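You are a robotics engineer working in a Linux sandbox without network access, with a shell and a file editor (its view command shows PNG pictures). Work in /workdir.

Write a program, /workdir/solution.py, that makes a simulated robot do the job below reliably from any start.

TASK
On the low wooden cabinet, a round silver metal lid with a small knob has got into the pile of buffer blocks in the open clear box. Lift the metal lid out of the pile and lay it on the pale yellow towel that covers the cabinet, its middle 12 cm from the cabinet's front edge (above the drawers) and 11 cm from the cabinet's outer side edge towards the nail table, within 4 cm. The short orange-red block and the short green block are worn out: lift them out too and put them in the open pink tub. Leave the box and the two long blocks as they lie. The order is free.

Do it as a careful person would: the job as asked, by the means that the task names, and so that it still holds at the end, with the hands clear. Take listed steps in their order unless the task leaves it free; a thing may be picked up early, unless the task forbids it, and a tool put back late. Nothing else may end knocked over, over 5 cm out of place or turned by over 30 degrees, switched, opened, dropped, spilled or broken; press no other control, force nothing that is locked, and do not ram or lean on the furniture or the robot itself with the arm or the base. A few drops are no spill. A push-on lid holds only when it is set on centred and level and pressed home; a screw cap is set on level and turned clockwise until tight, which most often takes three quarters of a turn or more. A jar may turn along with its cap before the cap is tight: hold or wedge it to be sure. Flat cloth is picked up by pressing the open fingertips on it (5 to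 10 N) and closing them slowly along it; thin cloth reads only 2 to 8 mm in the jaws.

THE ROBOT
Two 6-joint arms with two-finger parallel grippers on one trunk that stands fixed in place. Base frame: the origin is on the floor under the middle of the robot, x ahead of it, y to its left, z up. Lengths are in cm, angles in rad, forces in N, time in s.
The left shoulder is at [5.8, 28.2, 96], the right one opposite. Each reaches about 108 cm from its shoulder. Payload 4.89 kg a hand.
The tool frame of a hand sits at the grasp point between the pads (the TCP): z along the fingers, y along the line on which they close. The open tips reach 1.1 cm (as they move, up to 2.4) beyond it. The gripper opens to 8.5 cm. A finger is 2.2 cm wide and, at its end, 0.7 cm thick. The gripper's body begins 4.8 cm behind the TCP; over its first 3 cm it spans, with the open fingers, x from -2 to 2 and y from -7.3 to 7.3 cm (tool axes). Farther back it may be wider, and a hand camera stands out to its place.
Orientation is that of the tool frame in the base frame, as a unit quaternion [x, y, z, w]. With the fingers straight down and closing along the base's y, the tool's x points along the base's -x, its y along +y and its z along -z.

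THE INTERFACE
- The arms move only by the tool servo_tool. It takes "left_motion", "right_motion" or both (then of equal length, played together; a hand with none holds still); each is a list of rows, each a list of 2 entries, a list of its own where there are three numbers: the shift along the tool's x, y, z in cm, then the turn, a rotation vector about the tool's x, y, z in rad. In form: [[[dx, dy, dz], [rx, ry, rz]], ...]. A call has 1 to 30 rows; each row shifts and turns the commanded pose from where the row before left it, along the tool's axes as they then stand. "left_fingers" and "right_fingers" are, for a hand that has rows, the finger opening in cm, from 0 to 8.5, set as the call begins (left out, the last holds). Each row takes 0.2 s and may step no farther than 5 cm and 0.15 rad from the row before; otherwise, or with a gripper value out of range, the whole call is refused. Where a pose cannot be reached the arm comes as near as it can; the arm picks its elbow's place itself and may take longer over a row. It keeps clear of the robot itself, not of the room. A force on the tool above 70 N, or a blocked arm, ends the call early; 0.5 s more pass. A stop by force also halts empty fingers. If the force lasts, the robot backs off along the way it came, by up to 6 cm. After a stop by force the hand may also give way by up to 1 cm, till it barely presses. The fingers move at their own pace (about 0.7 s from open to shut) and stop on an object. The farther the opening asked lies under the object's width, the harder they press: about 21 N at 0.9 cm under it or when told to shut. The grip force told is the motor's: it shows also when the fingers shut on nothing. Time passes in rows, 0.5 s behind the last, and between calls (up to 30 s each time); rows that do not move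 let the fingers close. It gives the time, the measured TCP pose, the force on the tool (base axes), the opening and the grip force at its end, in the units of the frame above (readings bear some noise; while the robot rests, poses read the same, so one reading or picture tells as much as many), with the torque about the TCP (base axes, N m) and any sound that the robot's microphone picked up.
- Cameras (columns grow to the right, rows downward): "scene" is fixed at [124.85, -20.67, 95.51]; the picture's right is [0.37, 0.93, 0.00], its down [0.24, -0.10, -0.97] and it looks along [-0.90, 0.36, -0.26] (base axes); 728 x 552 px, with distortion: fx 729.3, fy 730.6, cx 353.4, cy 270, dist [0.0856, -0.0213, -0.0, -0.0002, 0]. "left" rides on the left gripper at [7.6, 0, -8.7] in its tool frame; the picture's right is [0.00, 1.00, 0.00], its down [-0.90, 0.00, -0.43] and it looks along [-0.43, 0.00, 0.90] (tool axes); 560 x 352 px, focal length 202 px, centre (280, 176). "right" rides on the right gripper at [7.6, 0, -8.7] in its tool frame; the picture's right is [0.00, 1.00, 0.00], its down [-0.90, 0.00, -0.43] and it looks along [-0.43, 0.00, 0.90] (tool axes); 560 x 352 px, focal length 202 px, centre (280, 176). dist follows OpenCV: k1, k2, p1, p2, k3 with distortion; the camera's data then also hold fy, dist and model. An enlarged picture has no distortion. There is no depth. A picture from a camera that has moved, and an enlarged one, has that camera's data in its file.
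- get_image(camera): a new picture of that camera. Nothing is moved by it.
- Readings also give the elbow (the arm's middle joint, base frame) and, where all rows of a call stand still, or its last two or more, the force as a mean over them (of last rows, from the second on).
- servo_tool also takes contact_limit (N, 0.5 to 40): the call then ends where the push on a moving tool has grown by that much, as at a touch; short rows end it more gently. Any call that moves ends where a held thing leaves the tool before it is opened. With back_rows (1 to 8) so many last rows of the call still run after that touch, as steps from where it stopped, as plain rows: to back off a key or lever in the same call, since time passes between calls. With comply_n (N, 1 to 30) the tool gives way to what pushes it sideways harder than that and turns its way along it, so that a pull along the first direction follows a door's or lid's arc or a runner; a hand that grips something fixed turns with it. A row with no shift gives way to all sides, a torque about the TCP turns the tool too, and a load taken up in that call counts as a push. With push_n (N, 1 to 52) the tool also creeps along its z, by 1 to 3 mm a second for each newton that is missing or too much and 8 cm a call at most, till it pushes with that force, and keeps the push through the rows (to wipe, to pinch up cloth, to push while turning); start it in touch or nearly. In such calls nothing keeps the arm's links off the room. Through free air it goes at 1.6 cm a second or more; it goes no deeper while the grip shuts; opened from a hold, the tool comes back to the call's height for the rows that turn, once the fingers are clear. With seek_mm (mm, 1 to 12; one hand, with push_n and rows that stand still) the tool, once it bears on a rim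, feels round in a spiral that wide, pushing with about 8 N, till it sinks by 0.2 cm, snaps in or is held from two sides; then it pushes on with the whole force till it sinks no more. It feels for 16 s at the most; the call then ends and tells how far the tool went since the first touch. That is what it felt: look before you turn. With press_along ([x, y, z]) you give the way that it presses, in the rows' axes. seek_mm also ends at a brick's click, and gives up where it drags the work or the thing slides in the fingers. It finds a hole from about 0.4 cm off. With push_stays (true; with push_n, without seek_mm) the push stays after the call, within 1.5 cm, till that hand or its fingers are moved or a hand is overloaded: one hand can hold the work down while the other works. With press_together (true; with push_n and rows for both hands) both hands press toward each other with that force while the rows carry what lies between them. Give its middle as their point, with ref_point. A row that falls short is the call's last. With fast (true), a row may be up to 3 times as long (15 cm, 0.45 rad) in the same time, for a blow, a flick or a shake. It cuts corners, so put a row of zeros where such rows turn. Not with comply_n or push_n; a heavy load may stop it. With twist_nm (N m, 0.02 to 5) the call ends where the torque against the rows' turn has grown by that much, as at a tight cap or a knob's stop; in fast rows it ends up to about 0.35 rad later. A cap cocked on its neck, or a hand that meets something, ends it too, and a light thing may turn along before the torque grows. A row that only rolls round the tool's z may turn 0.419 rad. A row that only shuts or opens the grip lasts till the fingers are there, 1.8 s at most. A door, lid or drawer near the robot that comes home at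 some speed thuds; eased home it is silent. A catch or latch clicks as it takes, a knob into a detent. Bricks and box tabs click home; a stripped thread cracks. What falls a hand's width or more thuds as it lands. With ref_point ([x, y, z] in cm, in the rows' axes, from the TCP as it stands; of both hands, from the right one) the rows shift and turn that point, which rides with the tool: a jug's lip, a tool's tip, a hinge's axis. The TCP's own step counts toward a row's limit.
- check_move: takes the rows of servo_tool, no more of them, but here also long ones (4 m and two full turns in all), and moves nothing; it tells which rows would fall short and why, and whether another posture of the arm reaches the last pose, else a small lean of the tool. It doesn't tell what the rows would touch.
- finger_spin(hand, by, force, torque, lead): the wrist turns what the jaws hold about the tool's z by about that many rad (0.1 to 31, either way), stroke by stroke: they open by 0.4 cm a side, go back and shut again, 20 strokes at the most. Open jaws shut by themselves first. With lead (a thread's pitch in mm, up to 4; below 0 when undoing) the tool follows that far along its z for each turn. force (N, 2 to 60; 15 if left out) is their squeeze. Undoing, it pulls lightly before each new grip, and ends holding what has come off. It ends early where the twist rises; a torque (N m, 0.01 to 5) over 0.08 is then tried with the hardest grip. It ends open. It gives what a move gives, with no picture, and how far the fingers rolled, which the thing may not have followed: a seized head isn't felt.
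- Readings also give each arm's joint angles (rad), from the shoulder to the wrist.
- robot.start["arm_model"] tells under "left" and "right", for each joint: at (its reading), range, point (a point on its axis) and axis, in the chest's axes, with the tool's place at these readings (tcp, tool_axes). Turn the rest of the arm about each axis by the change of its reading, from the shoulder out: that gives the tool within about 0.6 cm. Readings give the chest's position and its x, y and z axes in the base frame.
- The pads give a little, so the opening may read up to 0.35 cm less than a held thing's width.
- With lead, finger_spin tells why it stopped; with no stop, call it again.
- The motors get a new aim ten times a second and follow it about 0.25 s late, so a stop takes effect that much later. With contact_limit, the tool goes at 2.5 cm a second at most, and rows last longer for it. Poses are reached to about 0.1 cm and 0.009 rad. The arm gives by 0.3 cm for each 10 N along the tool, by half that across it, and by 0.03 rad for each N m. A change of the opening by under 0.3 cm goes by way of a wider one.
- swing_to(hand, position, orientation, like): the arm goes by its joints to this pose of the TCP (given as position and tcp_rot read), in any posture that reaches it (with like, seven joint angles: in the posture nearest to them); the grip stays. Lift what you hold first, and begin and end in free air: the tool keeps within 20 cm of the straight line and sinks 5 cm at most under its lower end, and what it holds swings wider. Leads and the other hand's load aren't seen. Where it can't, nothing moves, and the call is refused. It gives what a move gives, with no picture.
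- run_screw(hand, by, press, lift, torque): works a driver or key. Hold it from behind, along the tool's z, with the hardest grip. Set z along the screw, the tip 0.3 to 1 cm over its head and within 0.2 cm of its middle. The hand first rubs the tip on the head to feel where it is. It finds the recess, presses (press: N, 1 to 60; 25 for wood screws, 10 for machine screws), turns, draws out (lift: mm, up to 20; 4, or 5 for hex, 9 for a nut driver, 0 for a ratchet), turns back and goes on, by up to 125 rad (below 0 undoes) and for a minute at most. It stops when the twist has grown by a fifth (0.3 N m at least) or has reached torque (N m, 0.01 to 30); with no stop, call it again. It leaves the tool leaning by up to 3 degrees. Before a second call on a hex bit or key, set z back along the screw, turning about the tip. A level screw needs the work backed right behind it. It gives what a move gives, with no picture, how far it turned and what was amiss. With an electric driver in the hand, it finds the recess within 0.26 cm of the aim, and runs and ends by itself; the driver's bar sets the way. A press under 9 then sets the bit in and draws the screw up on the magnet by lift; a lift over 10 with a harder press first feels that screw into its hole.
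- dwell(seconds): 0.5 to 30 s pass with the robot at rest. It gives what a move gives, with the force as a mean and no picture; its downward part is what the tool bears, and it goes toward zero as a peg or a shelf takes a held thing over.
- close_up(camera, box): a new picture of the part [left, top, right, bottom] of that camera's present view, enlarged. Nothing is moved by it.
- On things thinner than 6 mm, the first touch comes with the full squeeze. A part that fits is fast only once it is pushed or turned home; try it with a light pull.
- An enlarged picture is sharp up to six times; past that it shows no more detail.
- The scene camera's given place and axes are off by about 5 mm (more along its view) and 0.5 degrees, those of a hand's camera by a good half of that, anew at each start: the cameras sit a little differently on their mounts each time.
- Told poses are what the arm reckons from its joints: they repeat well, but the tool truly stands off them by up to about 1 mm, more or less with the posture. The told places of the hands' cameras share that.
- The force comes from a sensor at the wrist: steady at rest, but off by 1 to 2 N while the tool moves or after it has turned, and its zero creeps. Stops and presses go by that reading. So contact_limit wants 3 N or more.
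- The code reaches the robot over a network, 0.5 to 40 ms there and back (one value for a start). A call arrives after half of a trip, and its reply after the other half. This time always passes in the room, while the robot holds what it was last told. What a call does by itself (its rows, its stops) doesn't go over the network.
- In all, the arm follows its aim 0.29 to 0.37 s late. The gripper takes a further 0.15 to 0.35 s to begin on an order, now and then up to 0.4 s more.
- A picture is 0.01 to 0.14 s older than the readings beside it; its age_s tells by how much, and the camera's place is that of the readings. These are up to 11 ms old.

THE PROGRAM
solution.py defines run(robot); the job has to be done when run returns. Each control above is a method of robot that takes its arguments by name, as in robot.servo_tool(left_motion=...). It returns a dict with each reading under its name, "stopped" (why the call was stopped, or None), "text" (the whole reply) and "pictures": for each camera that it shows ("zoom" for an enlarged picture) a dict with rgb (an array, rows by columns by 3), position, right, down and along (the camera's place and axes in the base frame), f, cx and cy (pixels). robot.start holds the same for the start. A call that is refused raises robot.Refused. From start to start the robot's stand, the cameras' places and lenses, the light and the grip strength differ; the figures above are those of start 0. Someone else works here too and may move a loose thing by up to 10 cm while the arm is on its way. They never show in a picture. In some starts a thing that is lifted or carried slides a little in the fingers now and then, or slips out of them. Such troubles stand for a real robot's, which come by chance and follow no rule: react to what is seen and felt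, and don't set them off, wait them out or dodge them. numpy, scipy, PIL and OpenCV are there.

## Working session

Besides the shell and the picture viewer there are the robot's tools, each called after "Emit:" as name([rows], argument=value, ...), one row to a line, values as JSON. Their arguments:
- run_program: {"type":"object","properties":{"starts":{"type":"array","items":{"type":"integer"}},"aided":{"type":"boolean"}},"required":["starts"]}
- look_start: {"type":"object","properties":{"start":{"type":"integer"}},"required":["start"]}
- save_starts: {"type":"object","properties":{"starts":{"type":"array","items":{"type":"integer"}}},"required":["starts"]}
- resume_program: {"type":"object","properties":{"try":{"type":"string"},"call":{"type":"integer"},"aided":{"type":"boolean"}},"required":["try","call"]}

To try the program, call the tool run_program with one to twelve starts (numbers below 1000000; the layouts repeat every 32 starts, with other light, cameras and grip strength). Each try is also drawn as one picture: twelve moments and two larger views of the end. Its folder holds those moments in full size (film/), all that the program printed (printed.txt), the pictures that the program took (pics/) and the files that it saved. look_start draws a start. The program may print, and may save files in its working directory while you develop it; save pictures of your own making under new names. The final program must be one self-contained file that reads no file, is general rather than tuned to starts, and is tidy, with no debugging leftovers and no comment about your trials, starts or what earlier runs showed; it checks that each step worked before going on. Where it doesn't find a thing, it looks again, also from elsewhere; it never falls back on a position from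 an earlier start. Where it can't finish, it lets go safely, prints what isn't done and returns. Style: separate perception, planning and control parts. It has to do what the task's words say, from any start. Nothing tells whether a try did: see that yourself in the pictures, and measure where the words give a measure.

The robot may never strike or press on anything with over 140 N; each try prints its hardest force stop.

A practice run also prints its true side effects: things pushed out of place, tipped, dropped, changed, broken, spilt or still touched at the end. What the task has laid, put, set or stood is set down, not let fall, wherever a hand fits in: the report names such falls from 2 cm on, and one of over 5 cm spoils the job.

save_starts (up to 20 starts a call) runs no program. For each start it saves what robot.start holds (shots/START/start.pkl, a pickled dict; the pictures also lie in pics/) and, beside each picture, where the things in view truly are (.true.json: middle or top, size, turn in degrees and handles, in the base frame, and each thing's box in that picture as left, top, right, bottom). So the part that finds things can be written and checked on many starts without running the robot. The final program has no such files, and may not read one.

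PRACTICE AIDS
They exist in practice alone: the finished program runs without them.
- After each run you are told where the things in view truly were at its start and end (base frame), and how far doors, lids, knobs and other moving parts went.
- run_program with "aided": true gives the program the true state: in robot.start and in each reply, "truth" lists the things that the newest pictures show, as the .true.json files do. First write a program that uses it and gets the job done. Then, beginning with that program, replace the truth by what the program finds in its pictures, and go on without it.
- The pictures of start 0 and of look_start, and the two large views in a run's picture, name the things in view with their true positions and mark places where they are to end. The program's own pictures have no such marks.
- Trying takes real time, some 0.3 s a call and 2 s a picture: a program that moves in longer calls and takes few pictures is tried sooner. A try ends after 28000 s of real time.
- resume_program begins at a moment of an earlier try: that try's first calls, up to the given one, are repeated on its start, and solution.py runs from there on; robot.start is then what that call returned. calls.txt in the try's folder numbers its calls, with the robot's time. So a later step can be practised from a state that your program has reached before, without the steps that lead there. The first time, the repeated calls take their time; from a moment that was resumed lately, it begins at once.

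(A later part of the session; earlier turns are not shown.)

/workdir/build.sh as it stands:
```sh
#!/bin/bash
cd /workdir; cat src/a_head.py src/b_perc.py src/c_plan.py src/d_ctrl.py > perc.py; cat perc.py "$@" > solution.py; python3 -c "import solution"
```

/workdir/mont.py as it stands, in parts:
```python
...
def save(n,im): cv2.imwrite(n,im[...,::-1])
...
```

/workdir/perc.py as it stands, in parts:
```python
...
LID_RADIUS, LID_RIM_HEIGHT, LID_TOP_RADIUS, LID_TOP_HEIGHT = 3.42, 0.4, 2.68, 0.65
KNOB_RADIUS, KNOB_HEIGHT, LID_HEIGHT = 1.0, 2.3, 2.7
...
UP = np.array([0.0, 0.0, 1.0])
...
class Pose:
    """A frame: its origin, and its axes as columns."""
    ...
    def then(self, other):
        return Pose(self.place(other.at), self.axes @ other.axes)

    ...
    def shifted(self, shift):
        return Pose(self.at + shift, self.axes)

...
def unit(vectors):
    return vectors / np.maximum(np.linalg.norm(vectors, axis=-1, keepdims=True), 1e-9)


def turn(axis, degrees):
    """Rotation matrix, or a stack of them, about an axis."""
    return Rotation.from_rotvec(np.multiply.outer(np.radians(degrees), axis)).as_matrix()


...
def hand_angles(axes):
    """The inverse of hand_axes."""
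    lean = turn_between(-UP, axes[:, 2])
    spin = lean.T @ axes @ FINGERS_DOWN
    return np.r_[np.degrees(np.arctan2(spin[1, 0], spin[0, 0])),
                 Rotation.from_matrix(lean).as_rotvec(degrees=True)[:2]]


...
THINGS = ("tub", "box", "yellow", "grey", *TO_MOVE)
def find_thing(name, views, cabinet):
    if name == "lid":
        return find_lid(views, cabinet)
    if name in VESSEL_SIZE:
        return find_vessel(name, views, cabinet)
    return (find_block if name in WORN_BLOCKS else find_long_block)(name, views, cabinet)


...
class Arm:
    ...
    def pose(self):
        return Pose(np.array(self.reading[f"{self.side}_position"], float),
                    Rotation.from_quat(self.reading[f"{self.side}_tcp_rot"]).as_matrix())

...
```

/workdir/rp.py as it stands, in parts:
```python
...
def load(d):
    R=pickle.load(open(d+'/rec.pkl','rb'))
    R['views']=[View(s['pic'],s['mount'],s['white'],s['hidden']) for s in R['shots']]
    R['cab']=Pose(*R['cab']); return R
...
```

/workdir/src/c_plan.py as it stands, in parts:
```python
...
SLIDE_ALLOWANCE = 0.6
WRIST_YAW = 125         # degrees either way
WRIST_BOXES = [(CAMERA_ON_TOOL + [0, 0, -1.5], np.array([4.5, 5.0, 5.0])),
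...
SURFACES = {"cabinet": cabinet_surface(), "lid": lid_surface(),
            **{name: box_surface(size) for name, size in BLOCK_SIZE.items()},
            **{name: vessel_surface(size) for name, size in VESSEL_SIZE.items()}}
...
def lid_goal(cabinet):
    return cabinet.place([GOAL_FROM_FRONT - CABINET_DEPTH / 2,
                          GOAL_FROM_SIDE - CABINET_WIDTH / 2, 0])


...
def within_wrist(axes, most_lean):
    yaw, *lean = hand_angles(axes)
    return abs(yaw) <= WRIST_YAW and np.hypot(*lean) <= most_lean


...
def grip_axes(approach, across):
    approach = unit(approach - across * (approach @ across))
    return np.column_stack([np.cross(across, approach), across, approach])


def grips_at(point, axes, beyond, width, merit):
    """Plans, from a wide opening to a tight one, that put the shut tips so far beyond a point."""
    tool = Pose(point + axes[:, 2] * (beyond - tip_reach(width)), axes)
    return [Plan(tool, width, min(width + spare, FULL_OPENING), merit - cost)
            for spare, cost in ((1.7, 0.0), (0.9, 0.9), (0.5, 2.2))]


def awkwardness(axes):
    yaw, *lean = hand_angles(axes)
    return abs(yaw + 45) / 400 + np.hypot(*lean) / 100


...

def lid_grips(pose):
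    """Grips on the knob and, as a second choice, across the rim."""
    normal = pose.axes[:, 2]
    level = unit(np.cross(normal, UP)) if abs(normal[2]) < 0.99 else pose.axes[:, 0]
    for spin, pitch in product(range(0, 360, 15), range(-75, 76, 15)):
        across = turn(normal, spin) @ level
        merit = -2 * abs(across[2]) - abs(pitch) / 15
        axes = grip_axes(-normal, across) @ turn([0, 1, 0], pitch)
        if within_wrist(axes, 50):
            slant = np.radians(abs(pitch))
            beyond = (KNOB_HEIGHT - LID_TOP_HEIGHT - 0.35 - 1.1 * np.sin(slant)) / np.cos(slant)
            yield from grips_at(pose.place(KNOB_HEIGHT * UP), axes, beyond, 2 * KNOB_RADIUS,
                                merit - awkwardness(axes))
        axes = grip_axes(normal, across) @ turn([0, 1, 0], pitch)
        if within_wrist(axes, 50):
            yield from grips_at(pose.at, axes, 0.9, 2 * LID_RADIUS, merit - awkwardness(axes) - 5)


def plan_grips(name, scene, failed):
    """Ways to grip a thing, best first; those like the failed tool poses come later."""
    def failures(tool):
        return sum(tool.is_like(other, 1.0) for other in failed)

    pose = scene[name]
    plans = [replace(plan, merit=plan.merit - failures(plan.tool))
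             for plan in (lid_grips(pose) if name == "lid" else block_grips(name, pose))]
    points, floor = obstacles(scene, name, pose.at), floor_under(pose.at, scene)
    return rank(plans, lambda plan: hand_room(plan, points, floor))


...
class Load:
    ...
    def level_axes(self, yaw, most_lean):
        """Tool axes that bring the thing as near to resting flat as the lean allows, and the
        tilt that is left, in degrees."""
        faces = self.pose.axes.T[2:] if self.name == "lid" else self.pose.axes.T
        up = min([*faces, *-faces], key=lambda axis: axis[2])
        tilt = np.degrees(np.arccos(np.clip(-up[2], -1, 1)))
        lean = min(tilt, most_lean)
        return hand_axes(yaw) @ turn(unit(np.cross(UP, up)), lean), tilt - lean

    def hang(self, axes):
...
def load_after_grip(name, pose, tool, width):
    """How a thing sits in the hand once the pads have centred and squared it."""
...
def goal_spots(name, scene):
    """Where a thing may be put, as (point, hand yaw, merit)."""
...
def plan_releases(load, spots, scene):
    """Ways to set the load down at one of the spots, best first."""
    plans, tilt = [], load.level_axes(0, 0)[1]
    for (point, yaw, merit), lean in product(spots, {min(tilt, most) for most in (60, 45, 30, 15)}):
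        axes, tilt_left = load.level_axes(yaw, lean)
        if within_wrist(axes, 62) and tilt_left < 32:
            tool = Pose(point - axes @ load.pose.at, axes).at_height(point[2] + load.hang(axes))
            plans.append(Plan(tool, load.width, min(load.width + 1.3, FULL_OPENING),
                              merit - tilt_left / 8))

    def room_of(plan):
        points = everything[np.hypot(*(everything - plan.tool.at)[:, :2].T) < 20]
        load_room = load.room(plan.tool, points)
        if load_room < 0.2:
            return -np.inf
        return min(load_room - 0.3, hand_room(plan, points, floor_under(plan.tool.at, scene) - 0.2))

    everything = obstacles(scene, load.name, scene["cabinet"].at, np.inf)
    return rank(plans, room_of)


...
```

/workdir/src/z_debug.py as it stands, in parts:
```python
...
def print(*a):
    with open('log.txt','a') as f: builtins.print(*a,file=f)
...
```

View /workdir/m_room.png

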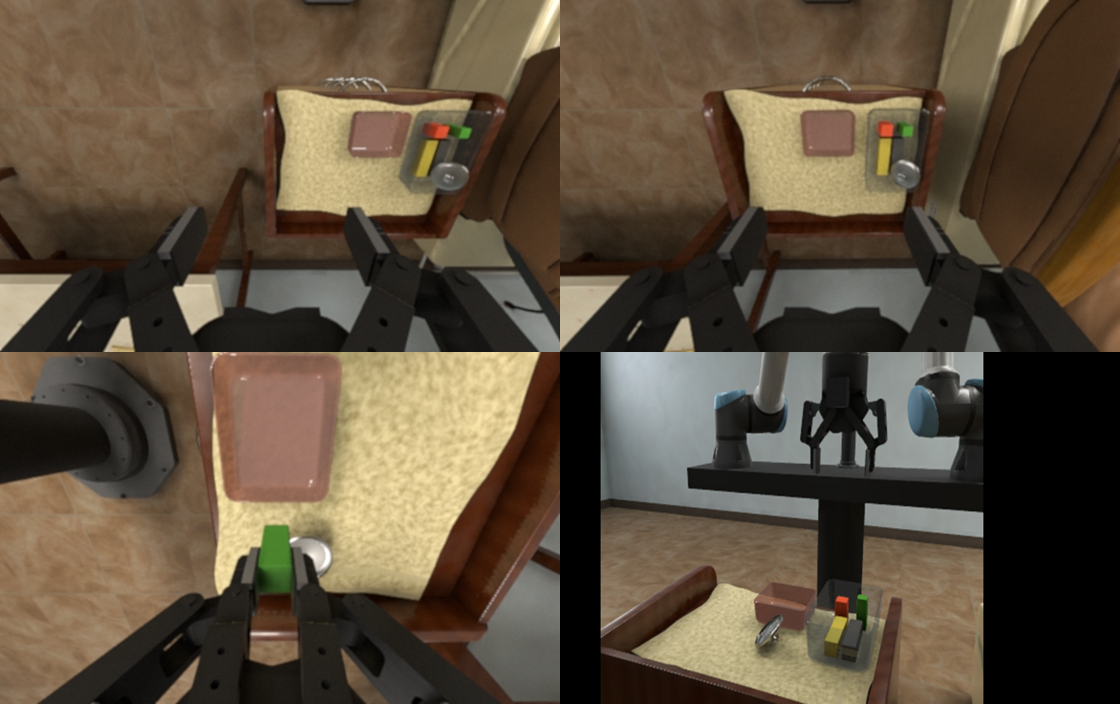

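```bash
cd /workdir && python3 - <<'E'
p='src/c_plan.py'; s=open(p).read()
old=s[s.index('def lid_grips(pose):'):s.index('def plan_grips(')]
new='''def lid_grips(pose):
    """Grips on the knob and, as a second choice, across the rim.

    A lid on its back is best taken edge on, for then it can be turned over.
    """
    normal = pose.axes[:, 2]
    level = unit(np.cross(normal, UP)) if abs(normal[2]) < 0.99 else pose.axes[:, 0]
    for spin, pitch in product(range(0, 360, 15), range(-105, 106, 15)):
        across = turn(normal, spin) @ level
        merit = -2 * abs(across[2])
        axes = grip_axes(-normal, across) @ turn([0, 1, 0], pitch)
        if abs(pitch) < 90 and within_wrist(axes, 50):
            slant = np.radians(abs(pitch))
            beyond = (KNOB_HEIGHT - LID_TOP_HEIGHT - 0.35 - 1.1 * np.sin(slant)) / np.cos(slant)
            yield from grips_at(pose.place(KNOB_HEIGHT * UP), axes, beyond, 2 * KNOB_RADIUS,
                                merit - abs(pitch) / 15 - awkwardness(axes))
        axes = grip_axes(normal, across) @ turn([0, 1, 0], pitch)
        if within_wrist(axes, 55):
            merit -= 5 if normal @ axes[:, 2] < EDGE_ON else 7 + abs(pitch) / 15
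            yield from grips_at(pose.at, axes, 0.9, 2 * LID_RADIUS, merit - awkwardness(axes))


'''
s=s.replace(old,new)
old='''        faces = self.pose.axes.T[2:] if self.name == "lid" else self.pose.axes.T
        up = min([*faces, *-faces], key=lambda axis: axis[2])
'''
new='''        faces = self.pose.axes.T
        if self.name == "lid":
            up = faces[2] if faces[2, 2] < EDGE_ON else -faces[2]
        else:
            up = min([*faces, *-faces], key=lambda axis: axis[2])
'''
assert old in s; s=s.replace(old,new)
old='''        if within_wrist(axes, 62) and tilt_left < 32:'''
new='''        if within_wrist(axes, 62) and tilt_left < (50 if load.name == "lid" else 32):'''
assert old in s; s=s.replace(old,new)
s=s.replace("WRIST_YAW = 125 ","EDGE_ON = 0.3           # a lid can be laid knob up if the knob points no farther along the fingers\nWRIST_YAW = 125 ")
open(p,'w').write(s)
E
./build.sh src/z_debug.py
cat > t27.py <<'E'
from rp import *
R=load('runs/019_start214'); cab=R['cab']; vs=[R['views'][i] for i in R['surveys'][0]]
scene={'cabinet':cab,**{n:find_thing(n,vs,cab) for n in THINGS}}
def upside(at,bearing,tilt=139):
    ax=turn(UP,bearing)@turn([0,1,0],tilt); p=Pose(np.r_[at[:2],0.],ax)
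    return p.shifted((cab.at[2]-p.place(SURFACES['lid'])[:,2].min())*UP)
for place in ([-6,-13],[6,-10],[4,2]):
  for b in range(0,360,45):
    sc={**scene,'lid':upside(cab.place([*place,0]),b)}; t=time.time()
    g=next(plan_grips('lid',sc,[]),None)
    if g is None: print(place,b,None); continue
    L=load_after_grip('lid',sc['lid'],g.tool,g.width); del sc['lid']
    r=next(plan_releases(L,goal_spots('lid',sc),sc),None)
    print(place,b,'grip',hand_angles(g.tool.axes).round(),g.width,round(g.merit,1),'knobz',L.pose.axes[2,2].round(2),'rel',r and (hand_angles(r.tool.axes).round(),np.degrees(np.arccos(r.tool.then(L.pose).axes[2,2])).round(),(r.tool.then(L.pose).at-lid_goal(cab)).round(1),round(r.merit,1)),round(time.time()-t,1))
E
python3 t27.py | sed 's/np.float64//g;s/array//g'
```

```text
[-6, -13] 0 grip [ 0. -0. 34.] 6.84 -5.5 knobz 0.26 rel None 2.3
[-6, -13] 45 grip [ 45. -24.  24.] 6.84 -5.6 knobz 0.26 rel None 2.4
[-6, -13] 90 grip [ 90. -34.  -0.] 6.84 -5.7 knobz 0.26 rel None 2.4
[-6, -13] 135 grip [-37. -12. -34.] 6.84 -5.7 knobz 0.26 rel (([-0.,  0., 60.]), (45.0), ([0. , 0. , 2.4]), (-5.6)) 0.8
[-6, -13] 180 grip [ -0.  -0. -34.] 6.84 -5.5 knobz 0.26 rel (([ 0.,  0., 60.]), (45.0), ([0. , 0. , 2.4]), (-5.6)) 0.9
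[-6, -13] 225 grip [-120.  -29.   29.] 6.84 -7.9 knobz 1.0 rel (([-0.,  0., -0.]), (180.0), ([0. , 0. , 2.7]), (-0.0)) 0.5
[-6, -13] 270 grip [-90.  34.   0.] 6.84 -5.5 knobz 0.26 rel None 2.4
[-6, -13] 315 grip [-45.  24.  24.] 6.84 -5.3 knobz 0.26 rel None 2.4
[6, -10] 0 grip [ 0. -0. 34.] 6.84 -5.5 knobz 0.26 rel None 2.4
[6, -10] 45 grip [ 45. -24.  24.] 6.84 -5.6 knobz 0.26 rel None 2.3
[6, -10] 90 grip [-90. -34.   0.] 6.84 -5.5 knobz 0.26 rel (([ 0.,  0., 60.]), (45.0), ([0. , 0. , 2.4]), (-5.6)) 0.9
[6, -10] 135 grip [-53. -34. -12.] 6.84 -5.7 knobz 0.26 rel (([-0., -0., 60.]), (45.0), ([0. , 0. , 2.4]), (-5.6)) 0.9
[6, -10] 180 grip [ -0.  -0. -34.] 6.84 -5.5 knobz 0.26 rel (([ 0.,  0., 60.]), (45.0), ([0. , 0. , 2.4]), (-5.6)) 0.8
[6, -10] 225 grip [ 37.  12. -34.] 6.84 -5.9 knobz 0.26 rel (([-0.,  0., 60.]), (45.0), ([0. , 0. , 2.4]), (-5.6)) 0.8
[6, -10] 270 grip [-90.  34.   0.] 6.84 -5.5 knobz 0.26 rel None 2.2
[6, -10] 315 grip [-45.  24.  24.] 6.84 -5.3 knobz 0.26 rel None 2.2
[4, 2] 0 grip [ 0. -0. 34.] 6.84 -5.5 knobz 0.26 rel None 2.2
[4, 2] 45 grip [ 37. -12.  34.] 6.84 -6.8 knobz 0.26 rel None 2.2
[4, 2] 90 grip [-98. -33.  15.] 6.84 -5.8 knobz 0.26 rel (([ 0.,  0., 60.]), (45.0), ([0. , 0. , 2.4]), (-5.6)) 1.0
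[4, 2] 135 grip [-45.  29.  29.] 6.84 -7.4 knobz 1.0 rel (([-0.,  0., -0.]), (180.0), ([0. , 0. , 2.7]), (-0.0)) 0.4
[4, 2] 180 grip [  8.  15. -33.] 6.84 -5.8 knobz 0.26 rel (([-0.,  0., 60.]), (45.0), ([0. , 0. , 2.4]), (-5.6)) 0.7
[4, 2] 225 grip [ 53.  34. -12.] 6.84 -5.9 knobz 0.26 rel (([-0.,  0., 60.]), (45.0), ([0. , 0. , 2.4]), (-5.6)) 0.8
[4, 2] 270 grip [-90.  34.   0.] 6.84 -5.5 knobz 0.26 rel None 2.3
[4, 2] 315 grip [-45.  24.  24.] 6.84 -5.3 knobz 0.26 rel None 2.2
```

```bash
cd /workdir && rm -rf src && cp -r src_bak_020 src && ./build.sh && cmp solution.py solution_020.py && cmp solution.py runs/020_start300/solution.py && echo identical
```

```text
identical
```

Emit:
run_program(starts=[4120,4121,4122,4123,4124,4125,4126,4127,4128,4129,4130,4131])

```text
start 4120: the program ran to its end; ended at 203 s after 114 calls; force stops 0; side effects: none; picture: runs/021_start4120/film.png
truly, at the start (base frame, cm): plug middle [75.2, 13.5, 66.0], turned 1.0 degrees; cream cabinet towel middle [74.2, -3.4, 59.8], its own corners [[57.7, -25.2, 59.8], [87.7, -25.5, 60.1], [89.3, 16.7, 59.8], [59.4, 17.3, 59.8]], 100% lying open; green buffer block middle [65.2, 13.3, 63.3], turned 0.0 degrees; pink tub middle [66.2, -3.1, 62.1], turned 0.0 degrees; orange buffer block middle [65.2, 9.2, 62.7], turned 0.0 degrees; first chair outer armrest middle [68.5, 43.8, 68.0], turned to -0.0 degrees (shut 0.0, open 100.0); grey buffer block middle [72.0, 12.7, 61.7], turned 1.0 degrees; clear tool box middle [70.0, 11.0, 63.3], turned 0.0 degrees; yellow buffer block middle [72.0, 9.6, 61.7], turned 0.0 degrees
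truly, at the end (base frame, cm): plug middle [69.7, -16.9, 61.4], turned 71.0 degrees; cream cabinet towel middle [74.2, -3.4, 59.8], its own corners [[57.7, -25.2, 59.8], [87.7, -25.5, 60.1], [89.3, 16.7, 59.8], [59.4, 17.3, 59.8]], 100% lying open; green buffer block middle [66.7, -6.4, 63.2], turned 2.0 degrees; pink tub middle [66.7, -4.3, 62.1], turned 3.0 degrees; orange buffer block middle [66.2, -0.9, 62.7], turned -2.0 degrees; yellow buffer block middle [71.2, 8.9, 61.7], turned -1.0 degrees; clear tool box middle [70.0, 10.9, 63.3], turned 0.0 degrees; grey buffer block middle [71.6, 12.7, 61.7], turned 3.0 degrees; first cabinet top drawer middle [71.1, -3.7, 49.8], slid to 0.0 (shut 0.0, open 26.0); first chair outer armrest middle [68.5, 43.8, 68.0], turned to -0.0 degrees (shut 0.0, open 100.0)
truly, parts that move: first chair outer armrest turns from 0 (shut) to 100 (open) degrees: -0 at the start, -0 to -0 on the way, -0 at the end; first cabinet top drawer slides from 0 (shut) to 260 (open) mm: 0 at the start, 0 to 0 on the way, 0 at the end; first cabinet second drawer slides from 0 (shut) to 260 (open) mm: 0 at the start, 0 to 0 on the way, 0 at the end; first cabinet third drawer slides from 0 (shut) to 260 (open) mm: 0 at the start, 0 to 0 on the way, 0 at the end
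the metal lid: it slipped out of the fingers
the orange-red block: it has slid in the fingers
done: the lid lies at its place on the towel and both short blocks are in the tub

start 4121: the program ran to its end; ended at 167 s after 93 calls; force stops 0; side effects: none; picture: runs/021_start4121/film.png
truly, at the start (base frame, cm): plug middle [70.2, 8.5, 66.0], turned 1.0 degrees; cream cabinet towel middle [69.2, -8.4, 59.8], its own corners [[52.7, -30.2, 59.8], [82.7, -30.5, 60.1], [84.3, 11.7, 59.8], [54.4, 12.3, 59.8]], 100% lying open; green buffer block middle [60.2, 8.3, 63.3], turned 0.0 degrees; pink tub middle [61.2, -8.1, 62.1], turned 0.0 degrees; orange buffer block middle [60.2, 4.2, 62.7], turned 0.0 degrees; first chair outer armrest middle [63.5, 38.8, 68.0], turned to -0.0 degrees (shut 0.0, open 100.0); grey buffer block middle [67.0, 7.7, 61.7], turned 1.0 degrees; clear tool box middle [65.0, 6.0, 63.3], turned 0.0 degrees; yellow buffer block middle [67.0, 4.6, 61.7], turned 0.0 degrees; first cabinet top drawer middle [66.1, -8.7, 49.8], slid to 0.0 (shut 0.0, open 26.0)
truly, at the end (base frame, cm): plug middle [64.8, -21.9, 61.4], turned 61.0 degrees; cream cabinet towel middle [69.2, -8.4, 59.8], its own corners [[52.7, -30.2, 59.8], [82.7, -30.5, 60.1], [84.3, 11.7, 59.8], [54.4, 12.3, 59.8]], 100% lying open; green buffer block middle [61.4, -10.0, 63.2], turned 1.0 degrees; pink tub middle [61.3, -8.1, 62.1], turned 1.0 degrees; orange buffer block middle [61.3, -6.0, 62.7], turned 0.0 degrees; yellow buffer block middle [67.1, 4.6, 61.7], turned 0.0 degrees; clear tool box middle [65.0, 6.0, 63.3], turned 0.0 degrees; grey buffer block middle [67.0, 7.6, 61.7], turned 2.0 degrees; first cabinet top drawer middle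 [66.1, -8.7, 49.8], slid to 0.0 (shut 0.0, open 26.0); first chair outer armrest middle [63.5, 38.8, 68.0], turned to -0.0 degrees (shut 0.0, open 100.0)
truly, parts that move: first chair outer armrest turns from 0 (shut) to 100 (open) degrees: -0 at the start, -0 to -0 on the way, -0 at the end; first cabinet top drawer slides from 0 (shut) to 260 (open) mm: 0 at the start, 0 to 0 on the way, 0 at the end; first cabinet second drawer slides from 0 (shut) to 260 (open) mm: 0 at the start, 0 to 0 on the way, 0 at the end; first cabinet third drawer slides from 0 (shut) to 260 (open) mm: 0 at the start, 0 to 0 on the way, 0 at the end
done: the lid lies at its place on the towel and both short blocks are in the tub

start 4122: the program ran to its end; ended at 166 s after 93 calls; force stops 0; side effects: none; picture: runs/021_start4122/film.png
truly, at the start (base frame, cm): plug middle [65.2, 8.5, 66.0], turned 1.0 degrees; cream cabinet towel middle [64.2, -8.4, 59.8], its own corners [[47.7, -30.2, 59.8], [77.7, -30.5, 60.1], [79.3, 11.7, 59.8], [49.4, 12.3, 59.8]], 100% lying open; green buffer block middle [55.2, 8.3, 63.3], turned 0.0 degrees; pink tub middle [56.2, -8.1, 62.1], turned 0.0 degrees; orange buffer block middle [55.2, 4.2, 62.7], turned 0.0 degrees; first chair outer armrest middle [58.5, 38.8, 68.0], turned to -0.0 degrees (shut 0.0, open 100.0); grey buffer block middle [62.0, 7.7, 61.7], turned 1.0 degrees; clear tool box middle [60.0, 6.0, 63.3], turned 0.0 degrees; yellow buffer block middle [62.0, 4.6, 61.7], turned 0.0 degrees
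truly, at the end (base frame, cm): plug middle [59.7, -22.1, 61.4], turned 62.0 degrees; cream cabinet towel middle [64.2, -8.4, 59.8], its own corners [[47.7, -30.2, 59.8], [77.7, -30.5, 60.1], [79.3, 11.7, 59.8], [49.4, 12.3, 59.8]], 100% lying open; green buffer block middle [56.2, -10.4, 63.2], turned 1.0 degrees; pink tub middle [56.2, -8.1, 62.1], turned 0.0 degrees; orange buffer block middle [56.1, -6.1, 62.7], turned 0.0 degrees; yellow buffer block middle [62.0, 4.6, 61.7], turned 0.0 degrees; clear tool box middle [60.0, 5.9, 63.3], turned 0.0 degrees; grey buffer block middle [61.9, 7.6, 61.7], turned 2.0 degrees; first cabinet top drawer middle [61.1, -8.7, 49.8], slid to 0.0 (shut 0.0, open 26.0); first chair outer armrest middle [58.5, 38.8, 68.0], turned to -0.0 degrees (shut 0.0, open 100.0)
truly, parts that move: first chair outer armrest turns from 0 (shut) to 100 (open) degrees: -0 at the start, -0 to -0 on the way, -0 at the end; first cabinet top drawer slides from 0 (shut) to 260 (open) mm: 0 at the start, 0 to 0 on the way, 0 at the end; first cabinet second drawer slides from 0 (shut) to 260 (open) mm: 0 at the start, 0 to 0 on the way, 0 at the end; first cabinet third drawer slides from 0 (shut) to 260 (open) mm: 0 at the start, 0 to 0 on the way, 0 at the end
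done: the lid lies at its place on the towel and both short blocks are in the tub

start 4123: the program ran to its end; ended at 166 s after 93 calls; force stops 0; side effects: none; picture: runs/021_start4123/film.png
truly, at the start (base frame, cm): plug middle [70.2, 8.5, 66.0], turned 1.0 degrees; cream cabinet towel middle [69.2, -8.4, 59.8], its own corners [[52.7, -30.2, 59.8], [82.7, -30.5, 60.1], [84.3, 11.7, 59.8], [54.4, 12.3, 59.8]], 100% lying open; green buffer block middle [60.2, 8.3, 63.3], turned 0.0 degrees; pink tub middle [61.2, -8.1, 62.1], turned 0.0 degrees; orange buffer block middle [60.2, 4.2, 62.7], turned 0.0 degrees; first chair outer armrest middle [63.5, 38.8, 68.0], turned to -0.0 degrees (shut 0.0, open 100.0); grey buffer block middle [67.0, 7.7, 61.7], turned 1.0 degrees; clear tool box middle [65.0, 6.0, 63.3], turned 0.0 degrees; yellow buffer block middle [67.0, 4.6, 61.7], turned 0.0 degrees; first cabinet top drawer middle [66.1, -8.7, 49.8], slid to 0.0 (shut 0.0, open 26.0)
truly, at the end (base frame, cm): plug middle [64.9, -21.9, 61.4], turned 69.0 degrees; cream cabinet towel middle [69.2, -8.4, 59.8], its own corners [[52.7, -30.2, 59.8], [82.7, -30.5, 60.1], [84.3, 11.7, 59.8], [54.4, 12.3, 59.8]], 100% lying open; green buffer block middle [61.2, -10.3, 63.2], turned 0.0 degrees; pink tub middle [61.2, -8.1, 62.1], turned 0.0 degrees; orange buffer block middle [61.2, -6.1, 62.7], turned -1.0 degrees; yellow buffer block middle [67.1, 4.6, 61.7], turned 0.0 degrees; clear tool box middle [65.0, 6.0, 63.3], turned 0.0 degrees; grey buffer block middle [67.0, 7.6, 61.7], turned 2.0 degrees; first cabinet top drawer middle [66.1, -8.7, 49.8], slid to 0.0 (shut 0.0, open 26.0); first chair outer armrest middle [63.5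, 38.8, 68.0], turned to -0.0 degrees (shut 0.0, open 100.0)
truly, parts that move: first chair outer armrest turns from 0 (shut) to 100 (open) degrees: -0 at the start, -0 to -0 on the way, -0 at the end; first cabinet top drawer slides from 0 (shut) to 260 (open) mm: 0 at the start, 0 to 0 on the way, 0 at the end; first cabinet second drawer slides from 0 (shut) to 260 (open) mm: 0 at the start, 0 to 0 on the way, 0 at the end; first cabinet third drawer slides from 0 (shut) to 260 (open) mm: 0 at the start, 0 to 0 on the way, 0 at the end
done: the lid lies at its place on the towel and both short blocks are in the tub

start 4124: the program ran to its end; ended at 165 s after 93 calls; force stops 0; side effects: none; picture: runs/021_start4124/film.png
truly, at the start (base frame, cm): plug middle [65.2, 8.5, 66.0], turned 1.0 degrees; cream cabinet towel middle [64.2, -8.4, 59.8], its own corners [[47.7, -30.2, 59.8], [77.7, -30.5, 60.1], [79.3, 11.7, 59.8], [49.4, 12.3, 59.8]], 100% lying open; green buffer block middle [55.2, 8.3, 63.3], turned 0.0 degrees; pink tub middle [56.2, -8.1, 62.1], turned 0.0 degrees; orange buffer block middle [55.2, 4.2, 62.7], turned 0.0 degrees; first chair outer armrest middle [58.5, 38.8, 68.0], turned to -0.0 degrees (shut 0.0, open 100.0); grey buffer block middle [62.0, 7.7, 61.7], turned 1.0 degrees; clear tool box middle [60.0, 6.0, 63.3], turned 0.0 degrees; yellow buffer block middle [62.0, 4.6, 61.7], turned 0.0 degrees
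truly, at the end (base frame, cm): plug middle [59.8, -22.0, 61.4], turned 66.0 degrees; cream cabinet towel middle [64.2, -8.4, 59.8], its own corners [[47.7, -30.2, 59.8], [77.7, -30.5, 60.1], [79.3, 11.7, 59.8], [49.4, 12.3, 59.8]], 100% lying open; green buffer block middle [56.1, -10.3, 63.2], turned 0.0 degrees; pink tub middle [56.2, -8.2, 62.1], turned 0.0 degrees; orange buffer block middle [56.1, -6.0, 62.7], turned 0.0 degrees; yellow buffer block middle [62.1, 4.6, 61.7], turned 0.0 degrees; clear tool box middle [60.0, 6.0, 63.3], turned 0.0 degrees; grey buffer block middle [62.0, 7.6, 61.7], turned 2.0 degrees; first cabinet top drawer middle [61.1, -8.7, 49.8], slid to 0.0 (shut 0.0, open 26.0); first chair outer armrest middle [58.5, 38.8, 68.0], turned to -0.0 degrees (shut 0.0, open 100.0)
truly, parts that move: first chair outer armrest turns from 0 (shut) to 100 (open) degrees: -0 at the start, -0 to -0 on the way, -0 at the end; first cabinet top drawer slides from 0 (shut) to 260 (open) mm: 0 at the start, 0 to 0 on the way, 0 at the end; first cabinet second drawer slides from 0 (shut) to 260 (open) mm: 0 at the start, 0 to 0 on the way, 0 at the end; first cabinet third drawer slides from 0 (shut) to 260 (open) mm: 0 at the start, 0 to 0 on the way, 0 at the end
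done: the lid lies at its place on the towel and both short blocks are in the tub

start 4125: the program ran to its end; ended at 167 s after 93 calls; force stops 0; side effects: none; picture: runs/021_start4125/film.png
truly, at the start (base frame, cm): plug middle [70.2, 8.5, 66.0], turned 1.0 degrees; cream cabinet towel middle [69.2, -8.4, 59.8], its own corners [[52.7, -30.2, 59.8], [82.7, -30.5, 60.1], [84.3, 11.7, 59.8], [54.4, 12.3, 59.8]], 100% lying open; green buffer block middle [60.2, 8.3, 63.3], turned 0.0 degrees; pink tub middle [61.2, -8.1, 62.1], turned 0.0 degrees; orange buffer block middle [60.2, 4.2, 62.7], turned 0.0 degrees; first chair outer armrest middle [63.5, 38.8, 68.0], turned to -0.0 degrees (shut 0.0, open 100.0); grey buffer block middle [67.0, 7.7, 61.7], turned 1.0 degrees; clear tool box middle [65.0, 6.0, 63.3], turned 0.0 degrees; yellow buffer block middle [67.0, 4.6, 61.7], turned 0.0 degrees; first cabinet top drawer middle [66.1, -8.7, 49.8], slid to 0.0 (shut 0.0, open 26.0)
truly, at the end (base frame, cm): plug middle [64.7, -22.1, 61.4], turned 65.0 degrees; cream cabinet towel middle [69.2, -8.4, 59.8], its own corners [[52.7, -30.2, 59.8], [82.7, -30.5, 60.1], [84.3, 11.7, 59.8], [54.4, 12.3, 59.8]], 100% lying open; green buffer block middle [61.3, -10.1, 63.2], turned 1.0 degrees; pink tub middle [61.3, -8.1, 62.1], turned 1.0 degrees; orange buffer block middle [61.2, -6.0, 62.7], turned 0.0 degrees; yellow buffer block middle [67.1, 4.6, 61.7], turned 0.0 degrees; clear tool box middle [65.0, 6.0, 63.3], turned 0.0 degrees; grey buffer block middle [67.0, 7.6, 61.7], turned 1.0 degrees; first cabinet top drawer middle [66.1, -8.7, 49.8], slid to 0.0 (shut 0.0, open 26.0); first chair outer armrest middle [63.5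, 38.8, 68.0], turned to -0.0 degrees (shut 0.0, open 100.0)
truly, parts that move: first chair outer armrest turns from 0 (shut) to 100 (open) degrees: -0 at the start, -0 to -0 on the way, -0 at the end; first cabinet top drawer slides from 0 (shut) to 260 (open) mm: 0 at the start, 0 to 0 on the way, 0 at the end; first cabinet second drawer slides from 0 (shut) to 260 (open) mm: 0 at the start, 0 to 0 on the way, 0 at the end; first cabinet third drawer slides from 0 (shut) to 260 (open) mm: 0 at the start, 0 to 0 on the way, 0 at the end
done: the lid lies at its place on the towel and both short blocks are in the tub

start 4126: the program ran to its end; ended at 168 s after 93 calls; force stops 0; side effects: none; picture: runs/021_start4126/film.png
truly, at the start (base frame, cm): plug middle [65.2, 8.5, 66.0], turned 1.0 degrees; cream cabinet towel middle [64.2, -8.4, 59.8], its own corners [[47.7, -30.2, 59.8], [77.7, -30.5, 60.1], [79.3, 11.7, 59.8], [49.4, 12.3, 59.8]], 100% lying open; green buffer block middle [55.2, 8.3, 63.3], turned 0.0 degrees; pink tub middle [56.2, -8.1, 62.1], turned 0.0 degrees; orange buffer block middle [55.2, 4.2, 62.7], turned 0.0 degrees; first chair outer armrest middle [58.5, 38.8, 68.0], turned to -0.0 degrees (shut 0.0, open 100.0); grey buffer block middle [62.0, 7.7, 61.7], turned 1.0 degrees; clear tool box middle [60.0, 6.0, 63.3], turned 0.0 degrees; yellow buffer block middle [62.0, 4.6, 61.7], turned 0.0 degrees
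truly, at the end (base frame, cm): plug middle [60.0, -22.0, 61.4], turned 73.0 degrees; cream cabinet towel middle [64.2, -8.4, 59.8], its own corners [[47.7, -30.2, 59.8], [77.7, -30.5, 60.1], [79.3, 11.7, 59.8], [49.4, 12.3, 59.8]], 100% lying open; green buffer block middle [56.1, -10.3, 63.2], turned 1.0 degrees; pink tub middle [56.2, -8.1, 62.1], turned 0.0 degrees; orange buffer block middle [56.2, -6.0, 62.7], turned 0.0 degrees; yellow buffer block middle [62.0, 4.5, 61.7], turned 0.0 degrees; clear tool box middle [60.0, 5.9, 63.3], turned 0.0 degrees; grey buffer block middle [62.0, 7.6, 61.7], turned 1.0 degrees; first cabinet top drawer middle [61.1, -8.7, 49.8], slid to 0.0 (shut 0.0, open 26.0); first chair outer armrest middle [58.5, 38.8, 68.0], turned to -0.0 degrees (shut 0.0, open 100.0)
truly, parts that move: first chair outer armrest turns from 0 (shut) to 100 (open) degrees: -0 at the start, -0 to -0 on the way, -0 at the end; first cabinet top drawer slides from 0 (shut) to 260 (open) mm: 0 at the start, 0 to 0 on the way, 0 at the end; first cabinet second drawer slides from 0 (shut) to 260 (open) mm: 0 at the start, 0 to 0 on the way, 0 at the end; first cabinet third drawer slides from 0 (shut) to 260 (open) mm: 0 at the start, 0 to 0 on the way, 0 at the end
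done: the lid lies at its place on the towel and both short blocks are in the tub

start 4127: the program ran to its end; ended at 172 s after 93 calls; force stops 0; side effects: none; picture: runs/021_start4127/film.png
truly, at the start (base frame, cm): plug middle [65.2, 8.5, 66.0], turned 1.0 degrees; cream cabinet towel middle [64.2, -8.4, 59.8], its own corners [[47.7, -30.2, 59.8], [77.7, -30.5, 60.1], [79.3, 11.7, 59.8], [49.4, 12.3, 59.8]], 100% lying open; green buffer block middle [55.2, 8.3, 63.3], turned 0.0 degrees; pink tub middle [56.2, -8.1, 62.1], turned 0.0 degrees; orange buffer block middle [55.2, 4.2, 62.7], turned 0.0 degrees; first chair outer armrest middle [58.5, 38.8, 68.0], turned to -0.0 degrees (shut 0.0, open 100.0); grey buffer block middle [62.0, 7.7, 61.7], turned 1.0 degrees; clear tool box middle [60.0, 6.0, 63.3], turned 0.0 degrees; yellow buffer block middle [62.0, 4.6, 61.7], turned 0.0 degrees
truly, at the end (base frame, cm): plug middle [59.7, -22.0, 61.4], turned 69.0 degrees; cream cabinet towel middle [64.2, -8.4, 59.8], its own corners [[47.7, -30.2, 59.8], [77.7, -30.5, 60.1], [79.3, 11.7, 59.8], [49.4, 12.3, 59.8]], 100% lying open; green buffer block middle [56.1, -10.1, 63.2], turned 0.0 degrees; pink tub middle [56.2, -8.1, 62.1], turned 0.0 degrees; orange buffer block middle [56.1, -5.9, 62.7], turned 0.0 degrees; yellow buffer block middle [62.0, 4.6, 61.7], turned 0.0 degrees; clear tool box middle [60.0, 5.9, 63.3], turned 0.0 degrees; grey buffer block middle [62.0, 7.6, 61.7], turned 1.0 degrees; first cabinet top drawer middle [61.1, -8.7, 49.8], slid to 0.0 (shut 0.0, open 26.0); first chair outer armrest middle [58.5, 38.8, 68.0], turned to -0.0 degrees (shut 0.0, open 100.0)
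truly, parts that move: first chair outer armrest turns from 0 (shut) to 100 (open) degrees: -0 at the start, -0 to -0 on the way, -0 at the end; first cabinet top drawer slides from 0 (shut) to 260 (open) mm: 0 at the start, 0 to 0 on the way, 0 at the end; first cabinet second drawer slides from 0 (shut) to 260 (open) mm: 0 at the start, 0 to 0 on the way, 0 at the end; first cabinet third drawer slides from 0 (shut) to 260 (open) mm: 0 at the start, 0 to 0 on the way, 0 at the end
done: the lid lies at its place on the towel and both short blocks are in the tub

start 4128: the program ran to its end; ended at 166 s after 93 calls; force stops 0; side effects: none; picture: runs/021_start4128/film.png
truly, at the start (base frame, cm): plug middle [70.2, 13.5, 66.0], turned 1.0 degrees; cream cabinet towel middle [69.2, -3.4, 59.8], its own corners [[52.7, -25.2, 59.8], [82.7, -25.5, 60.1], [84.3, 16.7, 59.8], [54.4, 17.3, 59.8]], 100% lying open; green buffer block middle [60.2, 13.3, 63.3], turned 0.0 degrees; pink tub middle [61.2, -3.1, 62.1], turned 0.0 degrees; orange buffer block middle [60.2, 9.2, 62.7], turned 0.0 degrees; first chair outer armrest middle [63.5, 43.8, 68.0], turned to -0.0 degrees (shut 0.0, open 100.0); clear tool box middle [65.0, 11.0, 63.3], turned 0.0 degrees; grey buffer block middle [67.0, 12.7, 61.7], turned 1.0 degrees; yellow buffer block middle [67.0, 9.6, 61.7], turned 0.0 degrees
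truly, at the end (base frame, cm): plug middle [64.8, -17.0, 61.4], turned 74.0 degrees; cream cabinet towel middle [69.2, -3.4, 59.8], its own corners [[52.6, -25.2, 59.8], [82.7, -25.5, 60.1], [84.3, 16.7, 59.8], [54.4, 17.3, 59.8]], 100% lying open; green buffer block middle [61.2, -5.2, 63.2], turned 0.0 degrees; pink tub middle [61.3, -3.1, 62.1], turned 0.0 degrees; orange buffer block middle [61.2, -1.1, 62.7], turned 0.0 degrees; yellow buffer block middle [67.0, 9.5, 61.7], turned 0.0 degrees; clear tool box middle [65.0, 10.9, 63.3], turned 0.0 degrees; grey buffer block middle [66.9, 12.6, 61.7], turned 1.0 degrees; first cabinet top drawer middle [66.1, -3.7, 49.8], slid to 0.0 (shut 0.0, open 26.0); first chair outer armrest middle [63.5, 43.8, 68.0], turned to -0.0 degrees (shut 0.0, open 100.0)
truly, parts that move: first chair outer armrest turns from 0 (shut) to 100 (open) degrees: -0 at the start, -0 to -0 on the way, -0 at the end; first cabinet top drawer slides from 0 (shut) to 260 (open) mm: 0 at the start, 0 to 0 on the way, 0 at the end; first cabinet second drawer slides from 0 (shut) to 260 (open) mm: 0 at the start, 0 to 0 on the way, 0 at the end; first cabinet third drawer slides from 0 (shut) to 260 (open) mm: 0 at the start, 0 to 0 on the way, 0 at the end
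done: the lid lies at its place on the towel and both short blocks are in the tub

start 4129: the program ran to its end; ended at 167 s after 93 calls; force stops 0; side effects: none; picture: runs/021_start4129/film.png
truly, at the start (base frame, cm): plug middle [65.2, 13.5, 66.0], turned 1.0 degrees; cream cabinet towel middle [64.2, -3.4, 59.8], its own corners [[47.7, -25.2, 59.8], [77.7, -25.5, 60.1], [79.3, 16.7, 59.8], [49.4, 17.3, 59.8]], 100% lying open; green buffer block middle [55.2, 13.3, 63.3], turned 0.0 degrees; pink tub middle [56.2, -3.1, 62.1], turned 0.0 degrees; orange buffer block middle [55.2, 9.2, 62.7], turned 0.0 degrees; first chair outer armrest middle [58.5, 43.8, 68.0], turned to -0.0 degrees (shut 0.0, open 100.0); grey buffer block middle [62.0, 12.7, 61.7], turned 1.0 degrees; clear tool box middle [60.0, 11.0, 63.3], turned 0.0 degrees; yellow buffer block middle [62.0, 9.6, 61.7], turned 0.0 degrees; first cabinet top drawer middle [61.1, -3.7, 49.8], slid to 0.0 (shut 0.0, open 26.0)
truly, at the end (base frame, cm): plug middle [59.9, -16.9, 61.4], turned 72.0 degrees; cream cabinet towel middle [64.0, -3.4, 59.8], its own corners [[47.3, -25.1, 59.8], [77.2, -25.5, 60.1], [79.3, 16.6, 59.8], [49.4, 17.3, 59.8]], 100% lying open; green buffer block middle [56.2, -5.4, 63.2], turned 1.0 degrees; pink tub middle [56.2, -3.3, 62.1], turned 1.0 degrees; orange buffer block middle [56.2, -1.1, 62.7], turned 0.0 degrees; yellow buffer block middle [62.0, 9.6, 61.7], turned 0.0 degrees; clear tool box middle [60.0, 11.0, 63.3], turned 0.0 degrees; grey buffer block middle [62.0, 12.6, 61.7], turned 1.0 degrees; first cabinet top drawer middle [61.1, -3.7, 49.8], slid to 0.0 (shut 0.0, open 26.0); first chair outer armrest middle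 [58.5, 43.8, 68.0], turned to -0.0 degrees (shut 0.0, open 100.0)
truly, parts that move: first chair outer armrest turns from 0 (shut) to 100 (open) degrees: -0 at the start, -0 to -0 on the way, -0 at the end; first cabinet top drawer slides from 0 (shut) to 260 (open) mm: 0 at the start, 0 to 0 on the way, 0 at the end; first cabinet second drawer slides from 0 (shut) to 260 (open) mm: 0 at the start, 0 to 0 on the way, 0 at the end; first cabinet third drawer slides from 0 (shut) to 260 (open) mm: 0 at the start, 0 to 0 on the way, 0 at the end
done: the lid lies at its place on the towel and both short blocks are in the tub

start 4130: the program ran to its end; ended at 165 s after 93 calls; force stops 0; side effects: none; picture: runs/021_start4130/film.png
truly, at the start (base frame, cm): plug middle [70.2, 18.5, 66.0], turned 1.0 degrees; cream cabinet towel middle [69.2, 1.6, 59.8], its own corners [[52.7, -20.2, 59.8], [82.7, -20.5, 60.1], [84.3, 21.7, 59.8], [54.4, 22.3, 59.8]], 100% lying open; green buffer block middle [60.2, 18.3, 63.3], turned 0.0 degrees; pink tub middle [61.2, 1.9, 62.1], turned 0.0 degrees; orange buffer block middle [60.2, 14.2, 62.7], turned 0.0 degrees; first chair outer armrest middle [63.5, 48.8, 68.0], turned to -0.0 degrees (shut 0.0, open 100.0); clear tool box middle [65.0, 16.0, 63.3], turned 0.0 degrees; grey buffer block middle [67.0, 17.7, 61.7], turned 1.0 degrees; yellow buffer block middle [67.0, 14.6, 61.7], turned 0.0 degrees; first cabinet top drawer middle [66.1, 1.3, 49.8], slid to 0.0 (shut 0.0, open 26.0)
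truly, at the end (base frame, cm): plug middle [64.9, -11.9, 61.4], turned 68.0 degrees; cream cabinet towel middle [69.2, 1.6, 59.8], its own corners [[52.7, -20.2, 59.8], [82.7, -20.5, 60.1], [84.3, 21.7, 59.8], [54.4, 22.3, 59.8]], 100% lying open; green buffer block middle [61.3, -0.4, 63.2], turned 0.0 degrees; pink tub middle [61.2, 1.8, 62.1], turned 0.0 degrees; orange buffer block middle [61.2, 4.0, 62.7], turned 1.0 degrees; yellow buffer block middle [67.1, 14.6, 61.7], turned 0.0 degrees; clear tool box middle [65.0, 16.0, 63.3], turned 0.0 degrees; grey buffer block middle [67.0, 17.6, 61.7], turned 2.0 degrees; first cabinet top drawer middle [66.1, 1.3, 49.8], slid to 0.0 (shut 0.0, open 26.0); first chair outer armrest middle [63.5, 48.8, 68.0], turned to -0.0 degrees (shut 0.0, open 100.0)
truly, parts that move: first chair outer armrest turns from 0 (shut) to 100 (open) degrees: -0 at the start, -0 to -0 on the way, -0 at the end; first cabinet top drawer slides from 0 (shut) to 260 (open) mm: 0 at the start, 0 to 0 on the way, 0 at the end; first cabinet second drawer slides from 0 (shut) to 260 (open) mm: 0 at the start, 0 to 0 on the way, 0 at the end; first cabinet third drawer slides from 0 (shut) to 260 (open) mm: 0 at the start, 0 to 0 on the way, 0 at the end
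done: the lid lies at its place on the towel and both short blocks are in the tub

start 4131: the program ran to its end; ended at 164 s after 93 calls; force stops 0; side effects: none; picture: runs/021_start4131/film.png
truly, at the start (base frame, cm): plug middle [65.2, 18.5, 66.0], turned 1.0 degrees; cream cabinet towel middle [64.2, 1.6, 59.8], its own corners [[47.7, -20.2, 59.8], [77.7, -20.5, 60.1], [79.3, 21.7, 59.8], [49.4, 22.3, 59.8]], 100% lying open; green buffer block middle [55.2, 18.3, 63.3], turned 0.0 degrees; pink tub middle [56.2, 1.9, 62.1], turned 0.0 degrees; orange buffer block middle [55.2, 14.2, 62.7], turned 0.0 degrees; first chair outer armrest middle [58.5, 48.8, 68.0], turned to -0.0 degrees (shut 0.0, open 100.0); grey buffer block middle [62.0, 17.7, 61.7], turned 1.0 degrees; clear tool box middle [60.0, 16.0, 63.3], turned 0.0 degrees; yellow buffer block middle [62.0, 14.6, 61.7], turned 0.0 degrees; first cabinet top drawer middle [61.1, 1.3, 49.8], slid to 0.0 (shut 0.0, open 26.0)
truly, at the end (base frame, cm): plug middle [60.0, -12.0, 61.4], turned 67.0 degrees; cream cabinet towel middle [64.2, 1.6, 59.8], its own corners [[47.7, -20.2, 59.8], [77.7, -20.5, 60.1], [79.3, 21.7, 59.8], [49.4, 22.3, 59.8]], 100% lying open; green buffer block middle [56.3, -0.2, 63.2], turned 1.0 degrees; pink tub middle [56.3, 1.8, 62.1], turned 0.0 degrees; orange buffer block middle [56.2, 4.0, 62.7], turned 0.0 degrees; yellow buffer block middle [62.0, 14.6, 61.7], turned 0.0 degrees; clear tool box middle [60.0, 16.0, 63.3], turned 0.0 degrees; grey buffer block middle [62.0, 17.6, 61.7], turned 2.0 degrees; first chair outer armrest middle [58.5, 48.8, 68.0], turned to -0.0 degrees (shut 0.0, open 100.0)
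truly, parts that move: first chair outer armrest turns from 0 (shut) to 100 (open) degrees: -0 at the start, -0 to -0 on the way, -0 at the end; first cabinet top drawer slides from 0 (shut) to 260 (open) mm: 0 at the start, 0 to 0 on the way, 0 at the end; first cabinet second drawer slides from 0 (shut) to 260 (open) mm: 0 at the start, 0 to 0 on the way, 0 at the end; first cabinet third drawer slides from 0 (shut) to 260 (open) mm: 0 at the start, 0 to 0 on the way, 0 at the end
done: the lid lies at its place on the towel and both short blocks are in the tub
```

```bash
cd /workdir && python3 - <<'E'
from PIL import Image,ImageDraw
import glob
ds=sorted(glob.glob('runs/020_*')+glob.glob('runs/021_*'))
m=Image.new('RGB',(6*260,4*200))
for i,d in enumerate(ds):
    im=Image.open(sorted(glob.glob(d+'/film/*.png'))[-1]).convert('RGB').resize((260,200),Image.LANCZOS)
    ImageDraw.Draw(im).text((3,3),d.split('start')[1],fill=(255,255,0)); m.paste(im,(260*(i%6),200*(i//6)))
m.save('m_ends.png')
E
cmp solution.py runs/021_start4131/solution.py && echo identical
```

```text
identical
```

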